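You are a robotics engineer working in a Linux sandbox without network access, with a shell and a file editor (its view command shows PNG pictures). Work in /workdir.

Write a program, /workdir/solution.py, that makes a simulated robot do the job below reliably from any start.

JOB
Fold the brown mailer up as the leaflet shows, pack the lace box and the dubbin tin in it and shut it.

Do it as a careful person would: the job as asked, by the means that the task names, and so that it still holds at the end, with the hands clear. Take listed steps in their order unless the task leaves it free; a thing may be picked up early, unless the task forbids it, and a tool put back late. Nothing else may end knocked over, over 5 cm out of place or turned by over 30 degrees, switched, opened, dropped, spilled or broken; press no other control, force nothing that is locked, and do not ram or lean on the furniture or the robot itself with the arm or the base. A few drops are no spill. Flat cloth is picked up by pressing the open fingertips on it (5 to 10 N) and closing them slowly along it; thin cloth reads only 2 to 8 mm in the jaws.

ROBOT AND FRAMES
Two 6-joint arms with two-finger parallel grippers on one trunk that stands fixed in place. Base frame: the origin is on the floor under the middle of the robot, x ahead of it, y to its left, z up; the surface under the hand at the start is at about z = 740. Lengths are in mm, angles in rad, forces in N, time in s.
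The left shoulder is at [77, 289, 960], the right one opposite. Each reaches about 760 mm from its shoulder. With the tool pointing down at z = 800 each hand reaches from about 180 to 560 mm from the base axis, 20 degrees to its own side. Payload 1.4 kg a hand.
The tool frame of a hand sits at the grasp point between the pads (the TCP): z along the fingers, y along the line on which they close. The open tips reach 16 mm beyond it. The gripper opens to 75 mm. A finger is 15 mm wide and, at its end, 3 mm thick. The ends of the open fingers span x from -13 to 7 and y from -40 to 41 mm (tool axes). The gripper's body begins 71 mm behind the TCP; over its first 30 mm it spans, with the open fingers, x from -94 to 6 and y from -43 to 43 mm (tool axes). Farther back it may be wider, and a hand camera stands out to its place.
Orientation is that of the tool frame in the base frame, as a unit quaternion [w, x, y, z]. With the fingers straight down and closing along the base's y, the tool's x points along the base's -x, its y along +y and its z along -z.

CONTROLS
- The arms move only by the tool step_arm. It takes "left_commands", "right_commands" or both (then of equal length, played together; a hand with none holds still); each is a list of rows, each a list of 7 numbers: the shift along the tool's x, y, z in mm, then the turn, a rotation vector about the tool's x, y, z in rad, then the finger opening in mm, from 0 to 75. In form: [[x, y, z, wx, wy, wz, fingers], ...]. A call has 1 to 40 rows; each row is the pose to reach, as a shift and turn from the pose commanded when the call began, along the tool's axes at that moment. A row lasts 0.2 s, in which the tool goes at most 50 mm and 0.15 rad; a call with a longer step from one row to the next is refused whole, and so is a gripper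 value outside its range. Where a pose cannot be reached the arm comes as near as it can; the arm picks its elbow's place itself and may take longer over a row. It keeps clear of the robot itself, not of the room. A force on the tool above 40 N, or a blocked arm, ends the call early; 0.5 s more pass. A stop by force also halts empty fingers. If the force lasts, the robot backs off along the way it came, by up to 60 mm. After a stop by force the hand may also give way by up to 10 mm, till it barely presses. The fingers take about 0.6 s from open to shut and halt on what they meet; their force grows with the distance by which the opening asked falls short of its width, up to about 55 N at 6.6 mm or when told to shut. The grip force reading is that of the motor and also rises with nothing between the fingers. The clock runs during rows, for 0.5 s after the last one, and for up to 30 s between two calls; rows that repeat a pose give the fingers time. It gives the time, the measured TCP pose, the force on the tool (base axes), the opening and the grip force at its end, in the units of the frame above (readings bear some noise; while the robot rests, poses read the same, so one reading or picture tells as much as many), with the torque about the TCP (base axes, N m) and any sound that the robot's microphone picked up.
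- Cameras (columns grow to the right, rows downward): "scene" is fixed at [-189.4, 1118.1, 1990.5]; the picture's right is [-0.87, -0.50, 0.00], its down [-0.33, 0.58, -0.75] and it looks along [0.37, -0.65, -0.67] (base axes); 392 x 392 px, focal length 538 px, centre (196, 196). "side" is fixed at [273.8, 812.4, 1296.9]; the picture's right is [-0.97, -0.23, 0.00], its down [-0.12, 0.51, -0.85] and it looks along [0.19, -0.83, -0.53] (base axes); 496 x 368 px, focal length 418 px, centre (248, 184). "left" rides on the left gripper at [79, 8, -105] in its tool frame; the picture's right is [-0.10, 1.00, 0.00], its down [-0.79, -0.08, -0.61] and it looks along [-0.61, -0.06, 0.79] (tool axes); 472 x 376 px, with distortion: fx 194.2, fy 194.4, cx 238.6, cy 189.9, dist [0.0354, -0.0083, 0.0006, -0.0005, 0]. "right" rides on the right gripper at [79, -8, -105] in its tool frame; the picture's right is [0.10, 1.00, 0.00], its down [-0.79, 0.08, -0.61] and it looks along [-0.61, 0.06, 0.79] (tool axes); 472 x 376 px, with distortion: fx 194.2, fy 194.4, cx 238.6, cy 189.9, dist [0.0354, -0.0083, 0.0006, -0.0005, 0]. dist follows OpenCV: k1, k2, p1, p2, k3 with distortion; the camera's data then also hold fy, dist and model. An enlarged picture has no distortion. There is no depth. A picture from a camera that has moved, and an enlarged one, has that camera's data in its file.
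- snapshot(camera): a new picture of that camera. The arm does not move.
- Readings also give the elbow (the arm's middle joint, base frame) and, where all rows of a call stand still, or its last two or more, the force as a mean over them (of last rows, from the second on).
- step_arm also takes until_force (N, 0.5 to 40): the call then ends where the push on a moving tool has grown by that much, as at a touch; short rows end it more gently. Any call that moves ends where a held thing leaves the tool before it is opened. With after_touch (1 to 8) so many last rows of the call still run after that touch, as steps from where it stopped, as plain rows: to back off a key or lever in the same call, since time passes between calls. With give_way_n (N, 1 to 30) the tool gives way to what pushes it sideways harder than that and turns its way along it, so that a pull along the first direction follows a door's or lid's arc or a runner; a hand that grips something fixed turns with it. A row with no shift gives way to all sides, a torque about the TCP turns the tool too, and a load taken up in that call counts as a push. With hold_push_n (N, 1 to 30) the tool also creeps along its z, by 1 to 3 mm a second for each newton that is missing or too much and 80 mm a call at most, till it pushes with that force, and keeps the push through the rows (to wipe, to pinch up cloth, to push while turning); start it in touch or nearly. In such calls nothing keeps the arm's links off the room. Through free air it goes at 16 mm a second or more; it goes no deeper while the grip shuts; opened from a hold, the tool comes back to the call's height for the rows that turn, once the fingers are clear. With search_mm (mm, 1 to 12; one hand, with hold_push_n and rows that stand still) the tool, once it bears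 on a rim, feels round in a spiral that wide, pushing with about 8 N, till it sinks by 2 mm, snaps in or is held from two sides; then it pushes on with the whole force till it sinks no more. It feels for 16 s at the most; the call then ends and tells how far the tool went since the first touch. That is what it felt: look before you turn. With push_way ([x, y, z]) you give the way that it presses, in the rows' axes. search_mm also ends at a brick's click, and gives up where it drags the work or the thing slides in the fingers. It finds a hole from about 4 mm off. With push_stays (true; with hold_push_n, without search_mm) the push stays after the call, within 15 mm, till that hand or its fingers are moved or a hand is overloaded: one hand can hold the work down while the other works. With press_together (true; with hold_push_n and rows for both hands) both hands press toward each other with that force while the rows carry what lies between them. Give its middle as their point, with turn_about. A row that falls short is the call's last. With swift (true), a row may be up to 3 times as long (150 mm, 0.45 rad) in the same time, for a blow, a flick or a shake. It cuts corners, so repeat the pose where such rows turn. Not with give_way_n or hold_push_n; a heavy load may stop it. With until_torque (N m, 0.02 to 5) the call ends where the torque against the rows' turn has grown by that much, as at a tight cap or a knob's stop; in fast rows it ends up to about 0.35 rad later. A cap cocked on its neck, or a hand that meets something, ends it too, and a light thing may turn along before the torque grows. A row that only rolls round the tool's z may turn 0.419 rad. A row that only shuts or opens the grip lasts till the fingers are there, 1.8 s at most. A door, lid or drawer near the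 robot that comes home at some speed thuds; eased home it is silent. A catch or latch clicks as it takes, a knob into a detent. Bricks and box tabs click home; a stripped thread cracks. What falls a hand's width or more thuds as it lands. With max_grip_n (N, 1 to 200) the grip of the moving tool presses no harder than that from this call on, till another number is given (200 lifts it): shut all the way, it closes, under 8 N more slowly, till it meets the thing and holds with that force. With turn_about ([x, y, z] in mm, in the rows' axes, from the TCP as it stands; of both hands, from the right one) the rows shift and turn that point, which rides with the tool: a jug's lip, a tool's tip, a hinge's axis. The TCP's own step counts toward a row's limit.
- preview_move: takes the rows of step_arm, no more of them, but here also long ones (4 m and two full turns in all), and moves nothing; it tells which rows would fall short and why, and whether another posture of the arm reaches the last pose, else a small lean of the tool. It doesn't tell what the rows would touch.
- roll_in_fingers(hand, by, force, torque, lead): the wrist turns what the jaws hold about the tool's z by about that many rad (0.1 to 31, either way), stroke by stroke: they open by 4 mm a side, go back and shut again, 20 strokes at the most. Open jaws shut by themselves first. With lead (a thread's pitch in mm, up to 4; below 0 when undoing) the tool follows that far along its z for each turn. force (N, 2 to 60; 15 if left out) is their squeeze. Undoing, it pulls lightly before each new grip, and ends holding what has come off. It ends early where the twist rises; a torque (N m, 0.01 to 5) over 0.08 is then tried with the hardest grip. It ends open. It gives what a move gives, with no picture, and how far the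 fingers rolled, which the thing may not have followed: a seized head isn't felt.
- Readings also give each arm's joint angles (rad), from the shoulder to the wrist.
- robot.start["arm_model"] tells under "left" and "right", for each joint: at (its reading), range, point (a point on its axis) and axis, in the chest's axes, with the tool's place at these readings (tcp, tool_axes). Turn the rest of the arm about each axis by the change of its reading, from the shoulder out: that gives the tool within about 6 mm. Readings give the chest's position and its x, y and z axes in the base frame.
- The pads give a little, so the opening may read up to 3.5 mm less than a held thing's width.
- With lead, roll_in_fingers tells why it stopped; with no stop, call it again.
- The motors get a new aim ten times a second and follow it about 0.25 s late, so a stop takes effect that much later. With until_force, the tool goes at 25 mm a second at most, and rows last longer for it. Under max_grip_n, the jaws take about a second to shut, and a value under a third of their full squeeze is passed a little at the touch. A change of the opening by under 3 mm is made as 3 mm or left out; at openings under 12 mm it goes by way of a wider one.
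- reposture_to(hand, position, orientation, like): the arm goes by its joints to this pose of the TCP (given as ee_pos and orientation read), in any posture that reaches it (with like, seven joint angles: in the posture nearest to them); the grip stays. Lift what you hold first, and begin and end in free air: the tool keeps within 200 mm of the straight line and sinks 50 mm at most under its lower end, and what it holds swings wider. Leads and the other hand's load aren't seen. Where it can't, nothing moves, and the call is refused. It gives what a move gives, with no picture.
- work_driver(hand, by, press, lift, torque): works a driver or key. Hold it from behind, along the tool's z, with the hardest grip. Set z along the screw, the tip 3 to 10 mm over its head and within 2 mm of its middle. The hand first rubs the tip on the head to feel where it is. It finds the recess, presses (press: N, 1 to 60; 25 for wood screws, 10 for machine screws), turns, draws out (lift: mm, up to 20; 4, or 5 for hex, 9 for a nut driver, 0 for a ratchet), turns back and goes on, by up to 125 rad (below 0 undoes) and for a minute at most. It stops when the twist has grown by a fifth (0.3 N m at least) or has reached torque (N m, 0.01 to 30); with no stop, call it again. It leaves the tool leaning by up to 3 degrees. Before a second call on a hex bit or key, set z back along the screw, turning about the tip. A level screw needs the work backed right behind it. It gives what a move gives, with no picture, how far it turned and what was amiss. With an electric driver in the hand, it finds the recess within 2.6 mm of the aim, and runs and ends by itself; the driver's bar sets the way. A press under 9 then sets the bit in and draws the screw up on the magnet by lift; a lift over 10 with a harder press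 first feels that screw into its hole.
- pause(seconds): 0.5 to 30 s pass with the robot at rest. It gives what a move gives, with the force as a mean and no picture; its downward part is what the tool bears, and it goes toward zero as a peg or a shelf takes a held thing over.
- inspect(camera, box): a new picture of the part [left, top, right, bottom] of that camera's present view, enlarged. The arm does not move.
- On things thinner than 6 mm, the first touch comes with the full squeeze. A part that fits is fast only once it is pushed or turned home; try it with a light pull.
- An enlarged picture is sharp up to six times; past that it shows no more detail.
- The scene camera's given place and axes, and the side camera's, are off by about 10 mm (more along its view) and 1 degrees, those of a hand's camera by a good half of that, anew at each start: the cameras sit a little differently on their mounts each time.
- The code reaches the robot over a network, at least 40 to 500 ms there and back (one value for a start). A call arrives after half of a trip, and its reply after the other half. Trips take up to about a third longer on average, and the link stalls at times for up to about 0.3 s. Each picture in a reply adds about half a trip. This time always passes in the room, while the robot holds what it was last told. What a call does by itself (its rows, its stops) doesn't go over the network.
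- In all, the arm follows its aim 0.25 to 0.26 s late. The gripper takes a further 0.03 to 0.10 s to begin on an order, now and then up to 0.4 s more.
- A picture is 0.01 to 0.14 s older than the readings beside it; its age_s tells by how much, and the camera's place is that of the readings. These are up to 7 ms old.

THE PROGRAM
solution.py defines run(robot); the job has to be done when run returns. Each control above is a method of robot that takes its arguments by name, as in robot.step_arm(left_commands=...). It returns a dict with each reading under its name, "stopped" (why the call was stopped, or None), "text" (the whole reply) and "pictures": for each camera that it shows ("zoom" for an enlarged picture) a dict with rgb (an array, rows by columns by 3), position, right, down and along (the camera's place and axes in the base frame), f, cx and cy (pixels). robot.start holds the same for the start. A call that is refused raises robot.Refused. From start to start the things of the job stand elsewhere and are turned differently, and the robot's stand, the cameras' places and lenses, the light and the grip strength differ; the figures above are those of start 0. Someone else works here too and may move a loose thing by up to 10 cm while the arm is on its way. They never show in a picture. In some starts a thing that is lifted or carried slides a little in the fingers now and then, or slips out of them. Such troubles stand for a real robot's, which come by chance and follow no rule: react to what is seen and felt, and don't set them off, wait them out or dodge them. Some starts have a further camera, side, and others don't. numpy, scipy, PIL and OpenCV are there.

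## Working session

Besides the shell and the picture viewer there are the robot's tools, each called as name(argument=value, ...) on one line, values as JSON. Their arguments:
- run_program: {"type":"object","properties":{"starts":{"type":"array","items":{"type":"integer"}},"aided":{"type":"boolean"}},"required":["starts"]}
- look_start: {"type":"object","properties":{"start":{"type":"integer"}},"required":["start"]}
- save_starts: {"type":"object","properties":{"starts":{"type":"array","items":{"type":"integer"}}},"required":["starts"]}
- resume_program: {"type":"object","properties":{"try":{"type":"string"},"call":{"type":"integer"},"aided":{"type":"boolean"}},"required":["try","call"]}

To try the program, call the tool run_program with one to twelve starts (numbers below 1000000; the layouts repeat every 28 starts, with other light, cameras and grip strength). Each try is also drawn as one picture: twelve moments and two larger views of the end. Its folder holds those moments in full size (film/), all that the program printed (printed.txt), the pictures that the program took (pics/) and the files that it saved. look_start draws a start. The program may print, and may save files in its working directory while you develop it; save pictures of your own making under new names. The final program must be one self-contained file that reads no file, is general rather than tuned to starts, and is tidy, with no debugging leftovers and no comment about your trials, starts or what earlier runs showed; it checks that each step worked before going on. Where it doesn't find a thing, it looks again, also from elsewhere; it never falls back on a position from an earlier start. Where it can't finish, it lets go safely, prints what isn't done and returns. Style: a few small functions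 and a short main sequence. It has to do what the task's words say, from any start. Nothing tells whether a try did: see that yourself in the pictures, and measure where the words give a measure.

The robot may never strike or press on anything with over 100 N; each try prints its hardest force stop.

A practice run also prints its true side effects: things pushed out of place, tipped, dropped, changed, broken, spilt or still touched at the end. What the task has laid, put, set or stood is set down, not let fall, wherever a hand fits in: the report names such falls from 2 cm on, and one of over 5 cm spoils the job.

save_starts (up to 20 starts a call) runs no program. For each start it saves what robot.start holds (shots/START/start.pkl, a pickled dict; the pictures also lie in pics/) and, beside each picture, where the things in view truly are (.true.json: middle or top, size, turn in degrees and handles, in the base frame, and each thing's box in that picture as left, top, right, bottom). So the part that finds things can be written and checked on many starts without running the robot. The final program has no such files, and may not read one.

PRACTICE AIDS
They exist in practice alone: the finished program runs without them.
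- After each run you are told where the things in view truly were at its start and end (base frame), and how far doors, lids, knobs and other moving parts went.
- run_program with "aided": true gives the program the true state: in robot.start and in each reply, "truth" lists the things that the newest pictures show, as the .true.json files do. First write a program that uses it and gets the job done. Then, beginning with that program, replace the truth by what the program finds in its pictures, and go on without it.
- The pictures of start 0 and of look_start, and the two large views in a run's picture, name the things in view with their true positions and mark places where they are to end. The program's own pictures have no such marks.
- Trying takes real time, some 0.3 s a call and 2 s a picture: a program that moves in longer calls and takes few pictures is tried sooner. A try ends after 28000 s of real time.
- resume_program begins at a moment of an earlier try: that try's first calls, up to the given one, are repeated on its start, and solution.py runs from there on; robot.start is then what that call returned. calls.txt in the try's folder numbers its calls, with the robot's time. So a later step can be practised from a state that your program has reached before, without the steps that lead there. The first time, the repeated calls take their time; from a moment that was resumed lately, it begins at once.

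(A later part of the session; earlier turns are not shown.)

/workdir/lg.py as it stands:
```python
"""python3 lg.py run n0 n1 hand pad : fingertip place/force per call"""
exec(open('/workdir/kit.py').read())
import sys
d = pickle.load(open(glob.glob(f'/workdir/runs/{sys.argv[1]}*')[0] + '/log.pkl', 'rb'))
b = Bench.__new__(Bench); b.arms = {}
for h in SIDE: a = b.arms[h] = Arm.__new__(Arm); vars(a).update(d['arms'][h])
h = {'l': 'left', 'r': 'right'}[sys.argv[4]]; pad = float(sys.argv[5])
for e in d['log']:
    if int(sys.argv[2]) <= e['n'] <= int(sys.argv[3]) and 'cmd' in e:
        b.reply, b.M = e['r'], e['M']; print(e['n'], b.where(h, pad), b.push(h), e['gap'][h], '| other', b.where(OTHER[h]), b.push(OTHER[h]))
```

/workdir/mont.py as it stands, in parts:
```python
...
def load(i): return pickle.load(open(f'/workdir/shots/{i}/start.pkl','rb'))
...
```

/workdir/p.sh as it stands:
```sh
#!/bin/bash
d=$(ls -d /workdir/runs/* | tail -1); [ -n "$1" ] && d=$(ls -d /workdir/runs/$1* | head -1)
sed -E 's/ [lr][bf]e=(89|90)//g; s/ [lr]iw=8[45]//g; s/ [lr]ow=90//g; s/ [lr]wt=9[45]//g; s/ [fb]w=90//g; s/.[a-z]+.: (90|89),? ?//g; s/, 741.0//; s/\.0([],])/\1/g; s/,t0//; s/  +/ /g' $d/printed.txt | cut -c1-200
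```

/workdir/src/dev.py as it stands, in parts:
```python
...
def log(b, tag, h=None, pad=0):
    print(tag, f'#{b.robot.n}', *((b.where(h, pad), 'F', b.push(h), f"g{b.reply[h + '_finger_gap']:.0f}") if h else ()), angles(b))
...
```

```bash
cd /workdir && ls runs | tail -12; ls runs/064_start9* ; grep -h -E "STOP|short|out of reach" runs/06[0-4]*/printed.txt | cut -c1-200 | head -30; grep -l draw_in runs/*/printed.txt; cat jumps.py; for s in 1 2 3 5 9 16 22 27; do echo $s; grep -E "^pick" runs/064_start$s/printed.txt | cut -c1-60; done
```

```text
062_start16
062_start2
062_start3
063_start16
064_start1
064_start16
064_start2
064_start22
064_start27
064_start3
064_start5
064_start9
calls.txt
film
film.png
log.pkl
pics
printed.txt
solution.py
STOP 323 stopped in row 2 (right hand): the held thing left the tool; the commanded pose is now the measured one
STOP 564 stopped in row 2 (right hand): the held thing left the tool; the commanded pose is now the measured one
STOP 576 stopped in row 5 (right hand): the force on the tool passed its limit at 44 N (the readings are from after the stop); the commanded pose is now the measured one
  # 51 right hand out of reach, approached as far as the arm can: row 3 (row 3: the arm would meet the robot's body; short by 9.0 mm and 0.0 rad)
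  # 52 right hand out of reach, approached as far as the arm can: row 1 (row 1: the arm would meet the robot's body; short by 6.0 mm and 0.0 rad)
  # 54 right hand out of reach, approached as far as the arm can: row 1 (row 1: the arm would meet the robot's body; short by 6.0 mm and 0.0 rad)
  # 109 right hand out of reach, approached as far as the arm can: row 4 (row 4: the arm would meet the robot's body; short by 8.0 mm and 0.0 rad)
  # 329 right hand out of reach, approached as far as the arm can: row 8 (row 8: the arm would meet the other arm; short by 5.0 mm and 0.017 rad)
  # 59 left hand out of reach, approached as far as the arm can: row 36 (row 36: the arm would meet the other arm; short by 11.0 mm and 0.035 rad)
  # 60 left hand out of reach, approached as far as the arm can: row 2 (row 2: the arm would meet the other arm; short by 16.0 mm and 0.0 rad)
STOP 65 stopped in row 6 (left hand): the force on the tool passed its limit at 41 N (the readings are from after the stop); the commanded pose is now the measured one
  # 70 right hand out of reach, approached as far as the arm can: row 25 (row 25: the arm would meet the robot's body; short by 11.0 mm and 0.0 rad)
STOP 74 stopped in row 7 (left hand): the force on the tool passed its limit at 40 N (the readings are from after the stop); the commanded pose is now the measured one
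  # 75 right hand out of reach, approached as far as the arm can: row 23 (row 23: the arm would meet the robot's body; short by 11.0 mm and 0.0 rad)
STOP 80 stopped in row 2 (right hand): the force on the tool passed its limit at 54 N (the readings are from after the stop); the commanded pose is now the measured one
  # 90 right hand out of reach, approached as far as the arm can: row 22 (row 22: the arm would meet the robot's body; short by 11.0 mm and 0.0 rad)
STOP 94 stopped in row 7 (left hand): the force on the tool passed its limit at 40 N (the readings are from after the stop); the commanded pose is now the measured one
  # 95 right hand out of reach, approached as far as the arm can: row 21 (row 21: the arm would meet the robot's body; short by 11.0 mm and 0.0 rad)
STOP 100 stopped in row 3 (right hand): the force on the tool passed its limit at 45 N (the readings are from after the stop); the commanded pose is now the measured one
  # 110 right hand out of reach, approached as far as the arm can: row 22 (row 22: the arm would meet the robot's body; short by 6.0 mm and 0.0 rad)
STOP 115 stopped in row 2 (right hand): the force on the tool passed its limit at 55 N (the readings are from after the stop); the commanded pose is now the measured one
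  # 125 right hand out of reach, approached as far as the arm can: row 22 (row 22: the arm would meet the robot's body; short by 12.0 mm and 0.0 rad)
STOP 129 stopped in row 6 (left hand): the force on the tool passed its limit at 51 N (the readings are from after the stop); the commanded pose is now the measured one
  # 130 right hand out of reach, approached as far as the arm can: row 34 (row 34: the arm would meet the robot's body; short by 8.0 mm and 0.0 rad)
right hand would fall short: row 1 (row 1: the arm would meet the robot's body; short by 9.0 mm and 0.017 rad; no clear posture reaches the last pose from here; it does with the tool turned by [-0.157
up -400 (0, 0, 110) 400 short IK
  # 4 right hand out of reach, approached as far as the arm can: row 7 (row 7: the arm would meet the robot's body; short by 22.0 mm and 0.0 rad)
right hand out of reach, approached as far as the arm can: row 7 (row 7: the arm would meet the robot's body; short by 22.0 mm and 0.0 rad)
STOP 202 stopped in row 3 (left hand): the force on the tool passed its limit at 40 N (the readings are from after the stop); the commanded pose is now the measured one
  # 191 right hand out of reach, approached as far as the arm can: row 1 (row 1: the arm would meet the robot's body; short by 13.0 mm and 0.0 rad)
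"""moves of things while no fingertip is near (dev): python3 jumps.py 064"""
import pickle,glob,sys,numpy as np
for f in sorted(glob.glob(f'/workdir/runs/{sys.argv[1]}*/log.pkl')):
    d=pickle.load(open(f,'rb')); last={}; out=[]
    for e in d['log']:
        r=e['r']
        for t in r.get('truth') or []:
            n=t['name']
            if n not in ('brown mailer','lace box','dubbin tin'): continue
            c=np.array(t['centre'])
            if n in last and np.linalg.norm(c-last[n][0])>12:
                dist=min(np.linalg.norm(np.array(r[h+'_ee_pos'])-c) for h in ('left','right'))
                if dist>75 and (n!='brown mailer' or True): out.append(f"#{last[n][1]}-{e['n']} {n[:5]} {(c-last[n][0]).round()} d{dist:.0f}")
            last[n]=c,e['n']
    print(f.split('/')[3], '; '.join(out))
1
pick [ 366.8 -334. ] (array([ 366.8, -334.5]), 106) lac[363.
pick [457.9 386.1] (array([457.3, 386.5]), 0) lac[359.0, -44
pick [457.3 386.5] None lac[359.0, -447.0, 748.0],1.0,t0 inM
pick [533.4 454.1] (array([532.2, 452.4]), 0) lac[359.0, -44
pick [ 359.  -453.2] (array([ 359.5, -454.4]), 0) lac[359.0,
pick [379.3 459.1] (array([379. , 456.6]), 0) lac[382.0, -16
2
pick [ 349.8 -232.2] (array([ 353.8, -230.7]), 167) lac[356.
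pick [337.6 276.4] (array([339.4, 276.7]), 0) lac[363.0, -45
pick [ 358.2 -455.6] (array([ 357.8, -456.7]), 179) lac[363.
pick [380.3 455.6] (array([379.1, 455.7]), 0) lac[393.0, -13
3
pick [ 399.9 -211.6] (array([ 402.9, -207.8]), 145) lac[410.
5
pick [ 490.3 -163.9] (array([ 494.4, -162.1]), 134) lac[510.
pick [494.7 396.9] (array([496.9, 397.3]), 0) lac[377.0, -45
pick [ 358.4 -455.7] (array([ 358.2, -456.9]), 179) lac[377.
pick [382.9 457.5] (array([380.6, 456.1]), 0) lac[403.0, -29
9
pick [ 339.1 -244.5] (array([ 341.8, -243.5]), 70) lac[351.0
pick [528.1 374.4] (array([525. , 377.8]), 0) lac[375.0, -45
pick [ 360.5 -455.6] (array([ 360.2, -456.1]), -1) lac[375.0
pick [ 355.9 -146.3] (array([ 358.4, -143.6]), 88) lac[366.0
pick [ 358.4 -143.6] (array([ 359.5, -144.2]), 88) lac[367.0
pick [ 359.5 -144.2] (array([ 360. , -144.4]), 88) lac[367.0
pick [ 360.  -144.4] (array([ 360.7, -144.2]), 88) lac[367.0
pick [ 360.7 -144.2] (array([ 360.7, -143.9]), 88) lac[367.0
pick [ 360.7 -143.9] (array([ 359.4, -143.9]), 88) lac[367.0
pick [ 359.4 -143.9] (array([ 364.3, -144.8]), 87) lac[371.0
pick [378.5 456.9] (array([378.8, 454.9]), 0) lac[399.0, 6.0
16
pick [ 248.8 -402.4] (array([ 251.2, -404.1]), 71) lac[231.0
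pick [ 358.3 -455.1] (array([ 358.5, -456.9]), 0) lac[340.0,
pick [417.9 433.2] (array([414.6, 433.2]), 0) lac[376.0, -44
22
pick [ 279.2 -240.8] (array([ 283.5, -232.8]), 56) lac[291.0
27
pick [ 243.6 -194.3] (array([ 246.4, -183. ]), 59) lac[264.0
```

```bash
cd /workdir && ./p.sh 064_start1/ 2>/dev/null | head -3; sed -n 1,22p runs/064_start1/printed.txt | cut -c1-220; python3 - <<'E'
import pickle,numpy as np
d=pickle.load(open('/workdir/runs/064_start1/log.pkl','rb'))
for e in d['log']:
    if 50<=e['n']<=68:
        r=e['r']; t=[t for t in r.get('truth') or [] if t['name']=='dubbin tin']
        print(e['n'],e['name'],round(r['time'],1),r['left_ee_pos'],r['left_finger_gap'],r['left_contact_force'],[(v['centre'],v['yaw'],v['tilt']) for v in t], r.get('heard'))
print()
d=pickle.load(open('/workdir/runs/064_start9/log.pkl','rb'))
k=[e['n'] for e in d['log'] if e['r'].get('stopped') and 'held' in e['r']['stopped']]
print(k)
for e in d['log']:
    if any(n-6<=e['n']<=n+1 for n in k):
        r=e['r']; t=[t for t in r.get('truth') or [] if t['name']=='lace box']
        print(e['n'],e['name'],round(r['time'],1),r['right_ee_pos'],r['right_finger_gap'],r['right_grip_force'],[(v['centre'],v['yaw'],v['tilt']) for v in t], r.get('heard'), r.get('stopped'))
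E
```

```text
== make_room 0 0 cpu 1
   blank 0.74 [352. 116.] -52.0
   bearings 8 8 [379.8 112.2] -55.4088433057683 [0.4 0.4 0.4 0.5 0.8 0.9 0.4 0.7 0.4 0.3 0.4 0.5 0.4 0.4 0.5 0.6]
pick [ 366.8 -334. ] (array([ 366.8, -334.5]), 106) lac[363.0, -327.0, 748.0],-73.0,t0 inM[ 359.7 -260.4    5. ] dub[442.0, 393.0, 749.0],23.0,t0 inM[-184.8  217.3    6. ] #42 M[370.0, 117.0, 741.0],-55.0,t0 
lead lag[0. 0. 0.] #43 [ 360.3 -264.1   27.5] F [-0.4 -0.7 -0.7] g75 M[370.0, 117.0, 741.0],-55.0,t0 
lead lag[0. 0. 0.] #44 [ 359.4 -265.3    2.3] F [ 0.8  0.2 -1.1] g75 M[370.0, 117.0, 741.0],-55.0,t0 
pick [457.9 386.1] (array([457.3, 386.5]), 0) lac[359.0, -447.0, 748.0],1.0,t0 inM[ 455.7 -332.5    5. ] dub[442.0, 393.0, 749.0],23.0,t0 inM[-184.8  217.3    6. ] #56 M[370.0, 117.0, 741.0],-55.0,t0 
lead lag[-0.8  1.  -0.7] #58 [181.2 218.9  25.7] F [0.3 0.3 0.1] g75 M[370.0, 117.0, 741.0],-55.0,t0 
lead lag[ 0.5  1.8 -0.7] #60 [182.  219.5   1.1] F [-0.3  0.6 -0.9] g75 M[370.0, 117.0, 741.0],-55.0,t0 
pick [457.3 386.5] None lac[359.0, -447.0, 748.0],1.0,t0 inM[ 455.7 -332.5    5. ] dub[515.0, 457.0, 749.0],23.0,t0 inM[-195.3  313.8    6. ] #65 M[370.0, 117.0, 741.0],-55.0,t0 
pick [533.4 454.1] (array([532.2, 452.4]), 0) lac[359.0, -447.0, 748.0],1.0,t0 inM[ 455.7 -332.5    5. ] dub[515.0, 457.0, 749.0],23.0,t0 inM[-195.3  313.8    6. ] #69 M[370.0, 117.0, 741.0],-55.0,t0 
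lead lag[-0.7 -0.2 -1.8] #71 [192.4 319.8  26.3] F [ 0.1 -1.2  0.2] g75 M[370.0, 117.0, 741.0],-55.0,t0 
lead lag[-0.7 -0.2 -1.8] #72 [192.6 318.3   0.7] F [-0.1 -0.4 -1.4] g75 M[370.0, 117.0, 741.0],-55.0,t0 
   blank 0.90 [380. 116.] -56.0
lay [  -9.8 -153.2] 55 far 708.0 near 216.0 #83 M[370.0, 117.0, 741.0],-55.0,t0 
   blank 0.80 [372. -48.] -52.0
lay [0.9 7.2] 54 far 708.0 near 216.0 #88 M[363.0, -42.0, 741.0],-53.0,t0 
   blank 0.85 [388. -48.] -12.0
lay [-12.8   8.9] 14 far 708.0 near 216.0 #93 M[375.0, -42.0, 742.0],-13.0,t0 
   blank 0.82 [376. -48.] 0.0
lay [-6.1  9.5] -0 far 708.0 near 216.0 #98 M[369.0, -42.0, 742.0],1.0,t0 
   bearings 8 8 [377.2 -47.7] 0.3753137489724846 [0.4 0.6 0.8 1.2 0.8 0.6 0.7 0.7 0.4 0.5 0.5 0.4 0.5 0.4 0.5 1. ]
50 step_arm 90.1 [322.5, 380.0, 937.9] 75.0 [-0.9, 0.4, 0.3] [([442.0, 393.0, 749.0], 23.0, 0)] None
51 step_arm 91.9 [322.5, 380.0, 937.9] 75.0 [-0.1, 0.7, -0.3] [([442.0, 393.0, 749.0], 23.0, 0)] NoneTraceback (most recent call last):
  File "<stdin>", line 6, in <module>
KeyError: 'time'
```

```bash
cd /workdir && python3 - <<'E'
import pickle,numpy as np
d=pickle.load(open('/workdir/runs/064_start1/log.pkl','rb'))
for e in d['log']:
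    if 54<=e['n']<=66:
        r=e['r']; t=[t for t in r.get('truth') or [] if t['name']=='dubbin tin']
        print(e['n'],e['name'],r.get('time'),r.get('left_ee_pos'),r.get('left_finger_gap'),r.get('left_contact_force'),[(v['centre'],v['yaw'],v['tilt']) for v in t], r.get('heard'))
print()
d=pickle.load(open('/workdir/runs/064_start9/log.pkl','rb'))
k=[e['n'] for e in d['log'] if e['r'].get('stopped') and 'held' in e['r']['stopped']]
print(k)
for e in d['log']:
    if any(n-6<=e['n']<=n+1 for n in k[-1:]):
        r=e['r']; t=[t for t in r.get('truth') or [] if t['name']=='lace box']
        print(e['n'],e['name'],r.get('time'),r.get('right_ee_pos'),r.get('right_finger_gap'),r.get('right_grip_force'),[(v['centre'],v['yaw'],v['tilt']) for v in t], r.get('heard'), (r.get('stopped') or '')[:30])
E
grep -h STOP runs/064*/printed.txt | cut -c1-120
```

```text
54 snapshot None None None None [([442.0, 393.0, 749.0], 23.0, 0)] None
55 step_arm 95.4 [441.8, 387.5, 816.4] 75.0 [-1.1, 0.4, 0.7] [([442.0, 393.0, 749.0], 23.0, 0)] None
56 snapshot None None None None [([442.0, 393.0, 749.0], 23.0, 0)] None
57 step_arm 96.9 [442.8, 387.7, 786.7] 75.0 [0.6, -0.4, 0.8] [([515.0, 457.0, 749.0], 23.0, 0)] None
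58 step_arm 97.7 [441.8, 388.8, 785.9] 75.0 [-0.1, -0.4, -0.1] [([515.0, 457.0, 749.0], 23.0, 0)] None
59 step_arm 99.0 [441.1, 388.4, 761.4] 75.0 [-1.8, -0.7, -0.4] [([515.0, 457.0, 749.0], 23.0, 0)] None
60 step_arm 99.8 [442.6, 389.2, 761.1] 75.0 [-0.7, -0.1, 0.9] [([515.0, 457.0, 749.0], 23.0, 0)] None
61 step_arm 106.3 [442.9, 389.9, 760.4] 0.2 [-1.1, -1.4, -0.4] [([515.0, 457.0, 749.0], 23.0, 0)] None
62 step_arm 108.1 [442.9, 389.5, 760.4] 75.0 [0.0, 0.3, 0.2] [([515.0, 457.0, 749.0], 23.0, 0)] None
63 step_arm 109.2 [443.7, 389.8, 812.7] 75.0 [-0.2, -0.3, -0.3] [([515.0, 457.0, 749.0], 23.0, 0)] None
64 step_arm 110.0 [443.6, 389.3, 814.6] 75.0 [1.7, 1.2, -0.3] [([515.0, 457.0, 749.0], 23.0, 0)] None
65 snapshot None None None None [([515.0, 457.0, 749.0], 23.0, 0)] None
66 step_arm 112.5 [325.5, 360.5, 955.4] 75.0 [2.5, 0.7, -0.4] [([515.0, 457.0, 749.0], 23.0, 0)] None

[447]
441 step_arm 793.8 [373.8, -456.8, 763.5] 75.1 0.0 [([375.0, -450.0, 748.0], 0.0, 0)] None 
442 step_arm 794.6 [373.9, -457.0, 761.7] 75.1 0.0 [([375.0, -450.0, 748.0], 0.0, 0)] None 
443 step_arm 799.5 [373.3, -457.5, 761.6] 38.9 13.0 [([375.0, -452.0, 749.0], -1.0, 0)] None 
444 step_arm 800.5 [372.8, -456.9, 771.8] 38.9 12.3 [([374.0, -451.0, 758.0], -1.0, 0)] None 
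445 step_arm 805.1 [365.2, -192.7, 841.7] 38.9 12.3 [([366.0, -199.0, 827.0], 89.0, 2)] None 
446 snapshot None None None None [([366.0, -199.0, 827.0], 89.0, 2)] None 
447 step_arm 807.3 [362.8, -78.2, 846.0] 28.4 0.0 [([366.0, -140.0, 748.0], 89.0, 0)] None stopped in row 7 (right hand):
448 step_arm 808.9 [362.7, -77.7, 846.1] 53.4 0.1 [([366.0, -140.0, 748.0], 89.0, 0)] None 
STOP 202 stopped in row 3 (left hand): the force on the tool passed its limit at 40 N (the readings are from after the s
STOP 291 stopped in row 3 (left hand): the force on the tool passed its limit at 40 N (the readings are from after the s
STOP 447 stopped in row 7 (right hand): the held thing left the tool; the commanded pose is now the measured one
STOP 461 stopped in row 1 (right hand): the arm was blocked (forearm on something outside); the commanded pose is now th
```

```bash
cd /workdir && grep -n -B3 -A4 "STOP 202\|STOP 291" runs/064*/printed.txt | cut -c1-230; python3 lg.py 064_start27 192 204 l 0;  python3 lg.py 064_start27 283 293 l 0
```

```text
runs/064_start27/printed.txt-37-   arc 18 [289.5  -2.4  13.2] [-13.3   0.9   1.4]
runs/064_start27/printed.txt-38-   arc 36 [287.1  -2.5  26.6] [-12.5   0.8   0.5]
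runs/064_start27/printed.txt-39-   arc 54 [283.7  -1.6  39.3] [-11.   -0.3  -0.3]
runs/064_start27/printed.txt:40:STOP 202 stopped in row 3 (left hand): the force on the tool passed its limit at 40 N (the readings are from after the stop); the commanded pose is now the measured one
runs/064_start27/printed.txt-41-  seen #204 [323.5  24.1] -179.9 s=3.9 {'t': 0} | true M[344.0, 31.0, 742.0],-179.0,t0 fw=12 lbe=1
runs/064_start27/printed.txt-42-   arc 18 [267.6  -3.5  22.5] [-0.8 -0.9  0.2]
runs/064_start27/printed.txt-43-  seen #211 [325.5  24.5] 179.5 s=3.8 {'t': 2} | true M[345.0, 33.0, 742.0],-180.0,t0 fw=12 lbe=1 tf=1
runs/064_start27/printed.txt-44-Traceback (most recent call last):
--
runs/064_start9/printed.txt-64-jaw 73 34 lag[-0.7  0.8  0.4] #286 [73.2 -9.5 34.7] F [-1.8  0.9 -3.2] g30 M[387.0, 14.0, 741.0],-90.0,t0 bw=88 fw=90 lbe=84 lfe=87 rbe=89 rfe=90 riw=46 rlw=1 row=89 rwt=98
runs/064_start9/printed.txt-65-jaw 72 26 lag[ 6.2 -4.7 -2.1] #289 [68.7 -7.3 27.1] F [ 3.  -1.6 -0.5] g34 M[387.0, 14.0, 741.0],-90.0,t0 bw=88 fw=90 lbe=84 lfe=87 rbe=89 rfe=90 riw=51 rlw=1 row=89 rwt=98
runs/064_start9/printed.txt-66-jaw 70 19 lag[ 6.2 -4.7 -2.1] #290 [70.2 -9.7 19.7] F [ 0.1  0.4 -2.4] g37 M[387.0, 14.0, 741.0],-90.0,t0 bw=88 fw=90 lbe=84 lfe=87 rbe=89 rfe=90 riw=55 rlw=1 row=89 rwt=98
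runs/064_start9/printed.txt:67:STOP 291 stopped in row 3 (left hand): the force on the tool passed its limit at 40 N (the readings are from after the stop); the commanded pose is now the measured one
runs/064_start9/printed.txt-68-pinched #291 [95.3 -9.9 19.7] F [-0.8 -1.4 -2.1] g8 M[388.0, 12.0, 741.0],-90.0,t0 bw=86 fw=87 lbe=84 lfe=87 rbe=90 rfe=90 riw=109 rlw=1 row=90 rwt=71
runs/064_start9/printed.txt-69-grip 200 #292 [ 95.3 -10.5  19.3] F [ -0.9   2.1 -24.7] g8 M[388.0, 12.0, 741.0],-90.0,t0 bw=86 fw=87 lbe=84 lfe=87 rbe=90 rfe=90 riw=109 rlw=1 row=90 rwt=71
runs/064_start9/printed.txt-70-grip 26 #293 [ 95.2 -10.   19.2] F [ -0.9   1.2 -25.1] g9 M[388.0, 12.0, 741.0],-90.0,t0 bw=86 fw=87 lbe=84 lfe=87 rbe=90 rfe=90 riw=108 rlw=1 row=90 rwt=72
runs/064_start9/printed.txt-71-  # 294 heard: click, click
192 [-127.8    2.9    2.1] [ -6.9  -1.7 -27.1] 0 | other [237.5  -3.1  43.4] [-0.5  0.   1. ]
193 [-127.5    2.7    1.8] [ -7.4  -1.3 -26.8] 0 | other [278.7  -2.   89.5] [ 0.5 -0.9  0.9]
194 [-127.2    2.1    1.4] [ -7.9  -0.3 -26.4] 0 | other [268.3 -11.1  84.7] [ 0.2 -1.  -0.2]
196 [-127.7    2.3    2.1] [ -5.6  -1.6 -26.4] 0 | other [265.1  -0.4  52.6] [ 0.7  1.6 -0.8]
197 [-127.4    1.9    1.6] [ -5.6  -1.1 -25.2] 0 | other [264.8  -0.7   2.9] [ -0.5   0.9 -10. ]
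198 [-127.     1.8    1.6] [ -6.9  -1.3 -26.3] 0 | other [253.1  -1.5   3.3] [-14.9  -1.6  -4.7]
199 [-127.4    1.9    2.2] [ -7.   -1.3 -28. ] 0 | other [252.4  -2.9  18.4] [-13.3   0.9   1.4]
200 [-126.8    1.4    1.7] [ -8.1  -0.7 -27.7] 0 | other [249.9  -3.6  31. ] [-12.5   0.8   0.5]
201 [-126.7    1.5    1.6] [ -7.7  -1.5 -27.5] 0 | other [246.4  -2.8  42.2] [-11.   -0.3  -0.3]
202 [-129.8   -0.5    2.4] [ 0.2 -0.4 -2.4] 0 | other [243.3  -3.4  44.3] [ 0.4  0.5 -0. ]
203 [-130.     0.3    3.2] [-1.2 -0.3 -4.1] 0 | other [268.6 -11.2  84. ] [-0.2 -0.7  0.1]
```

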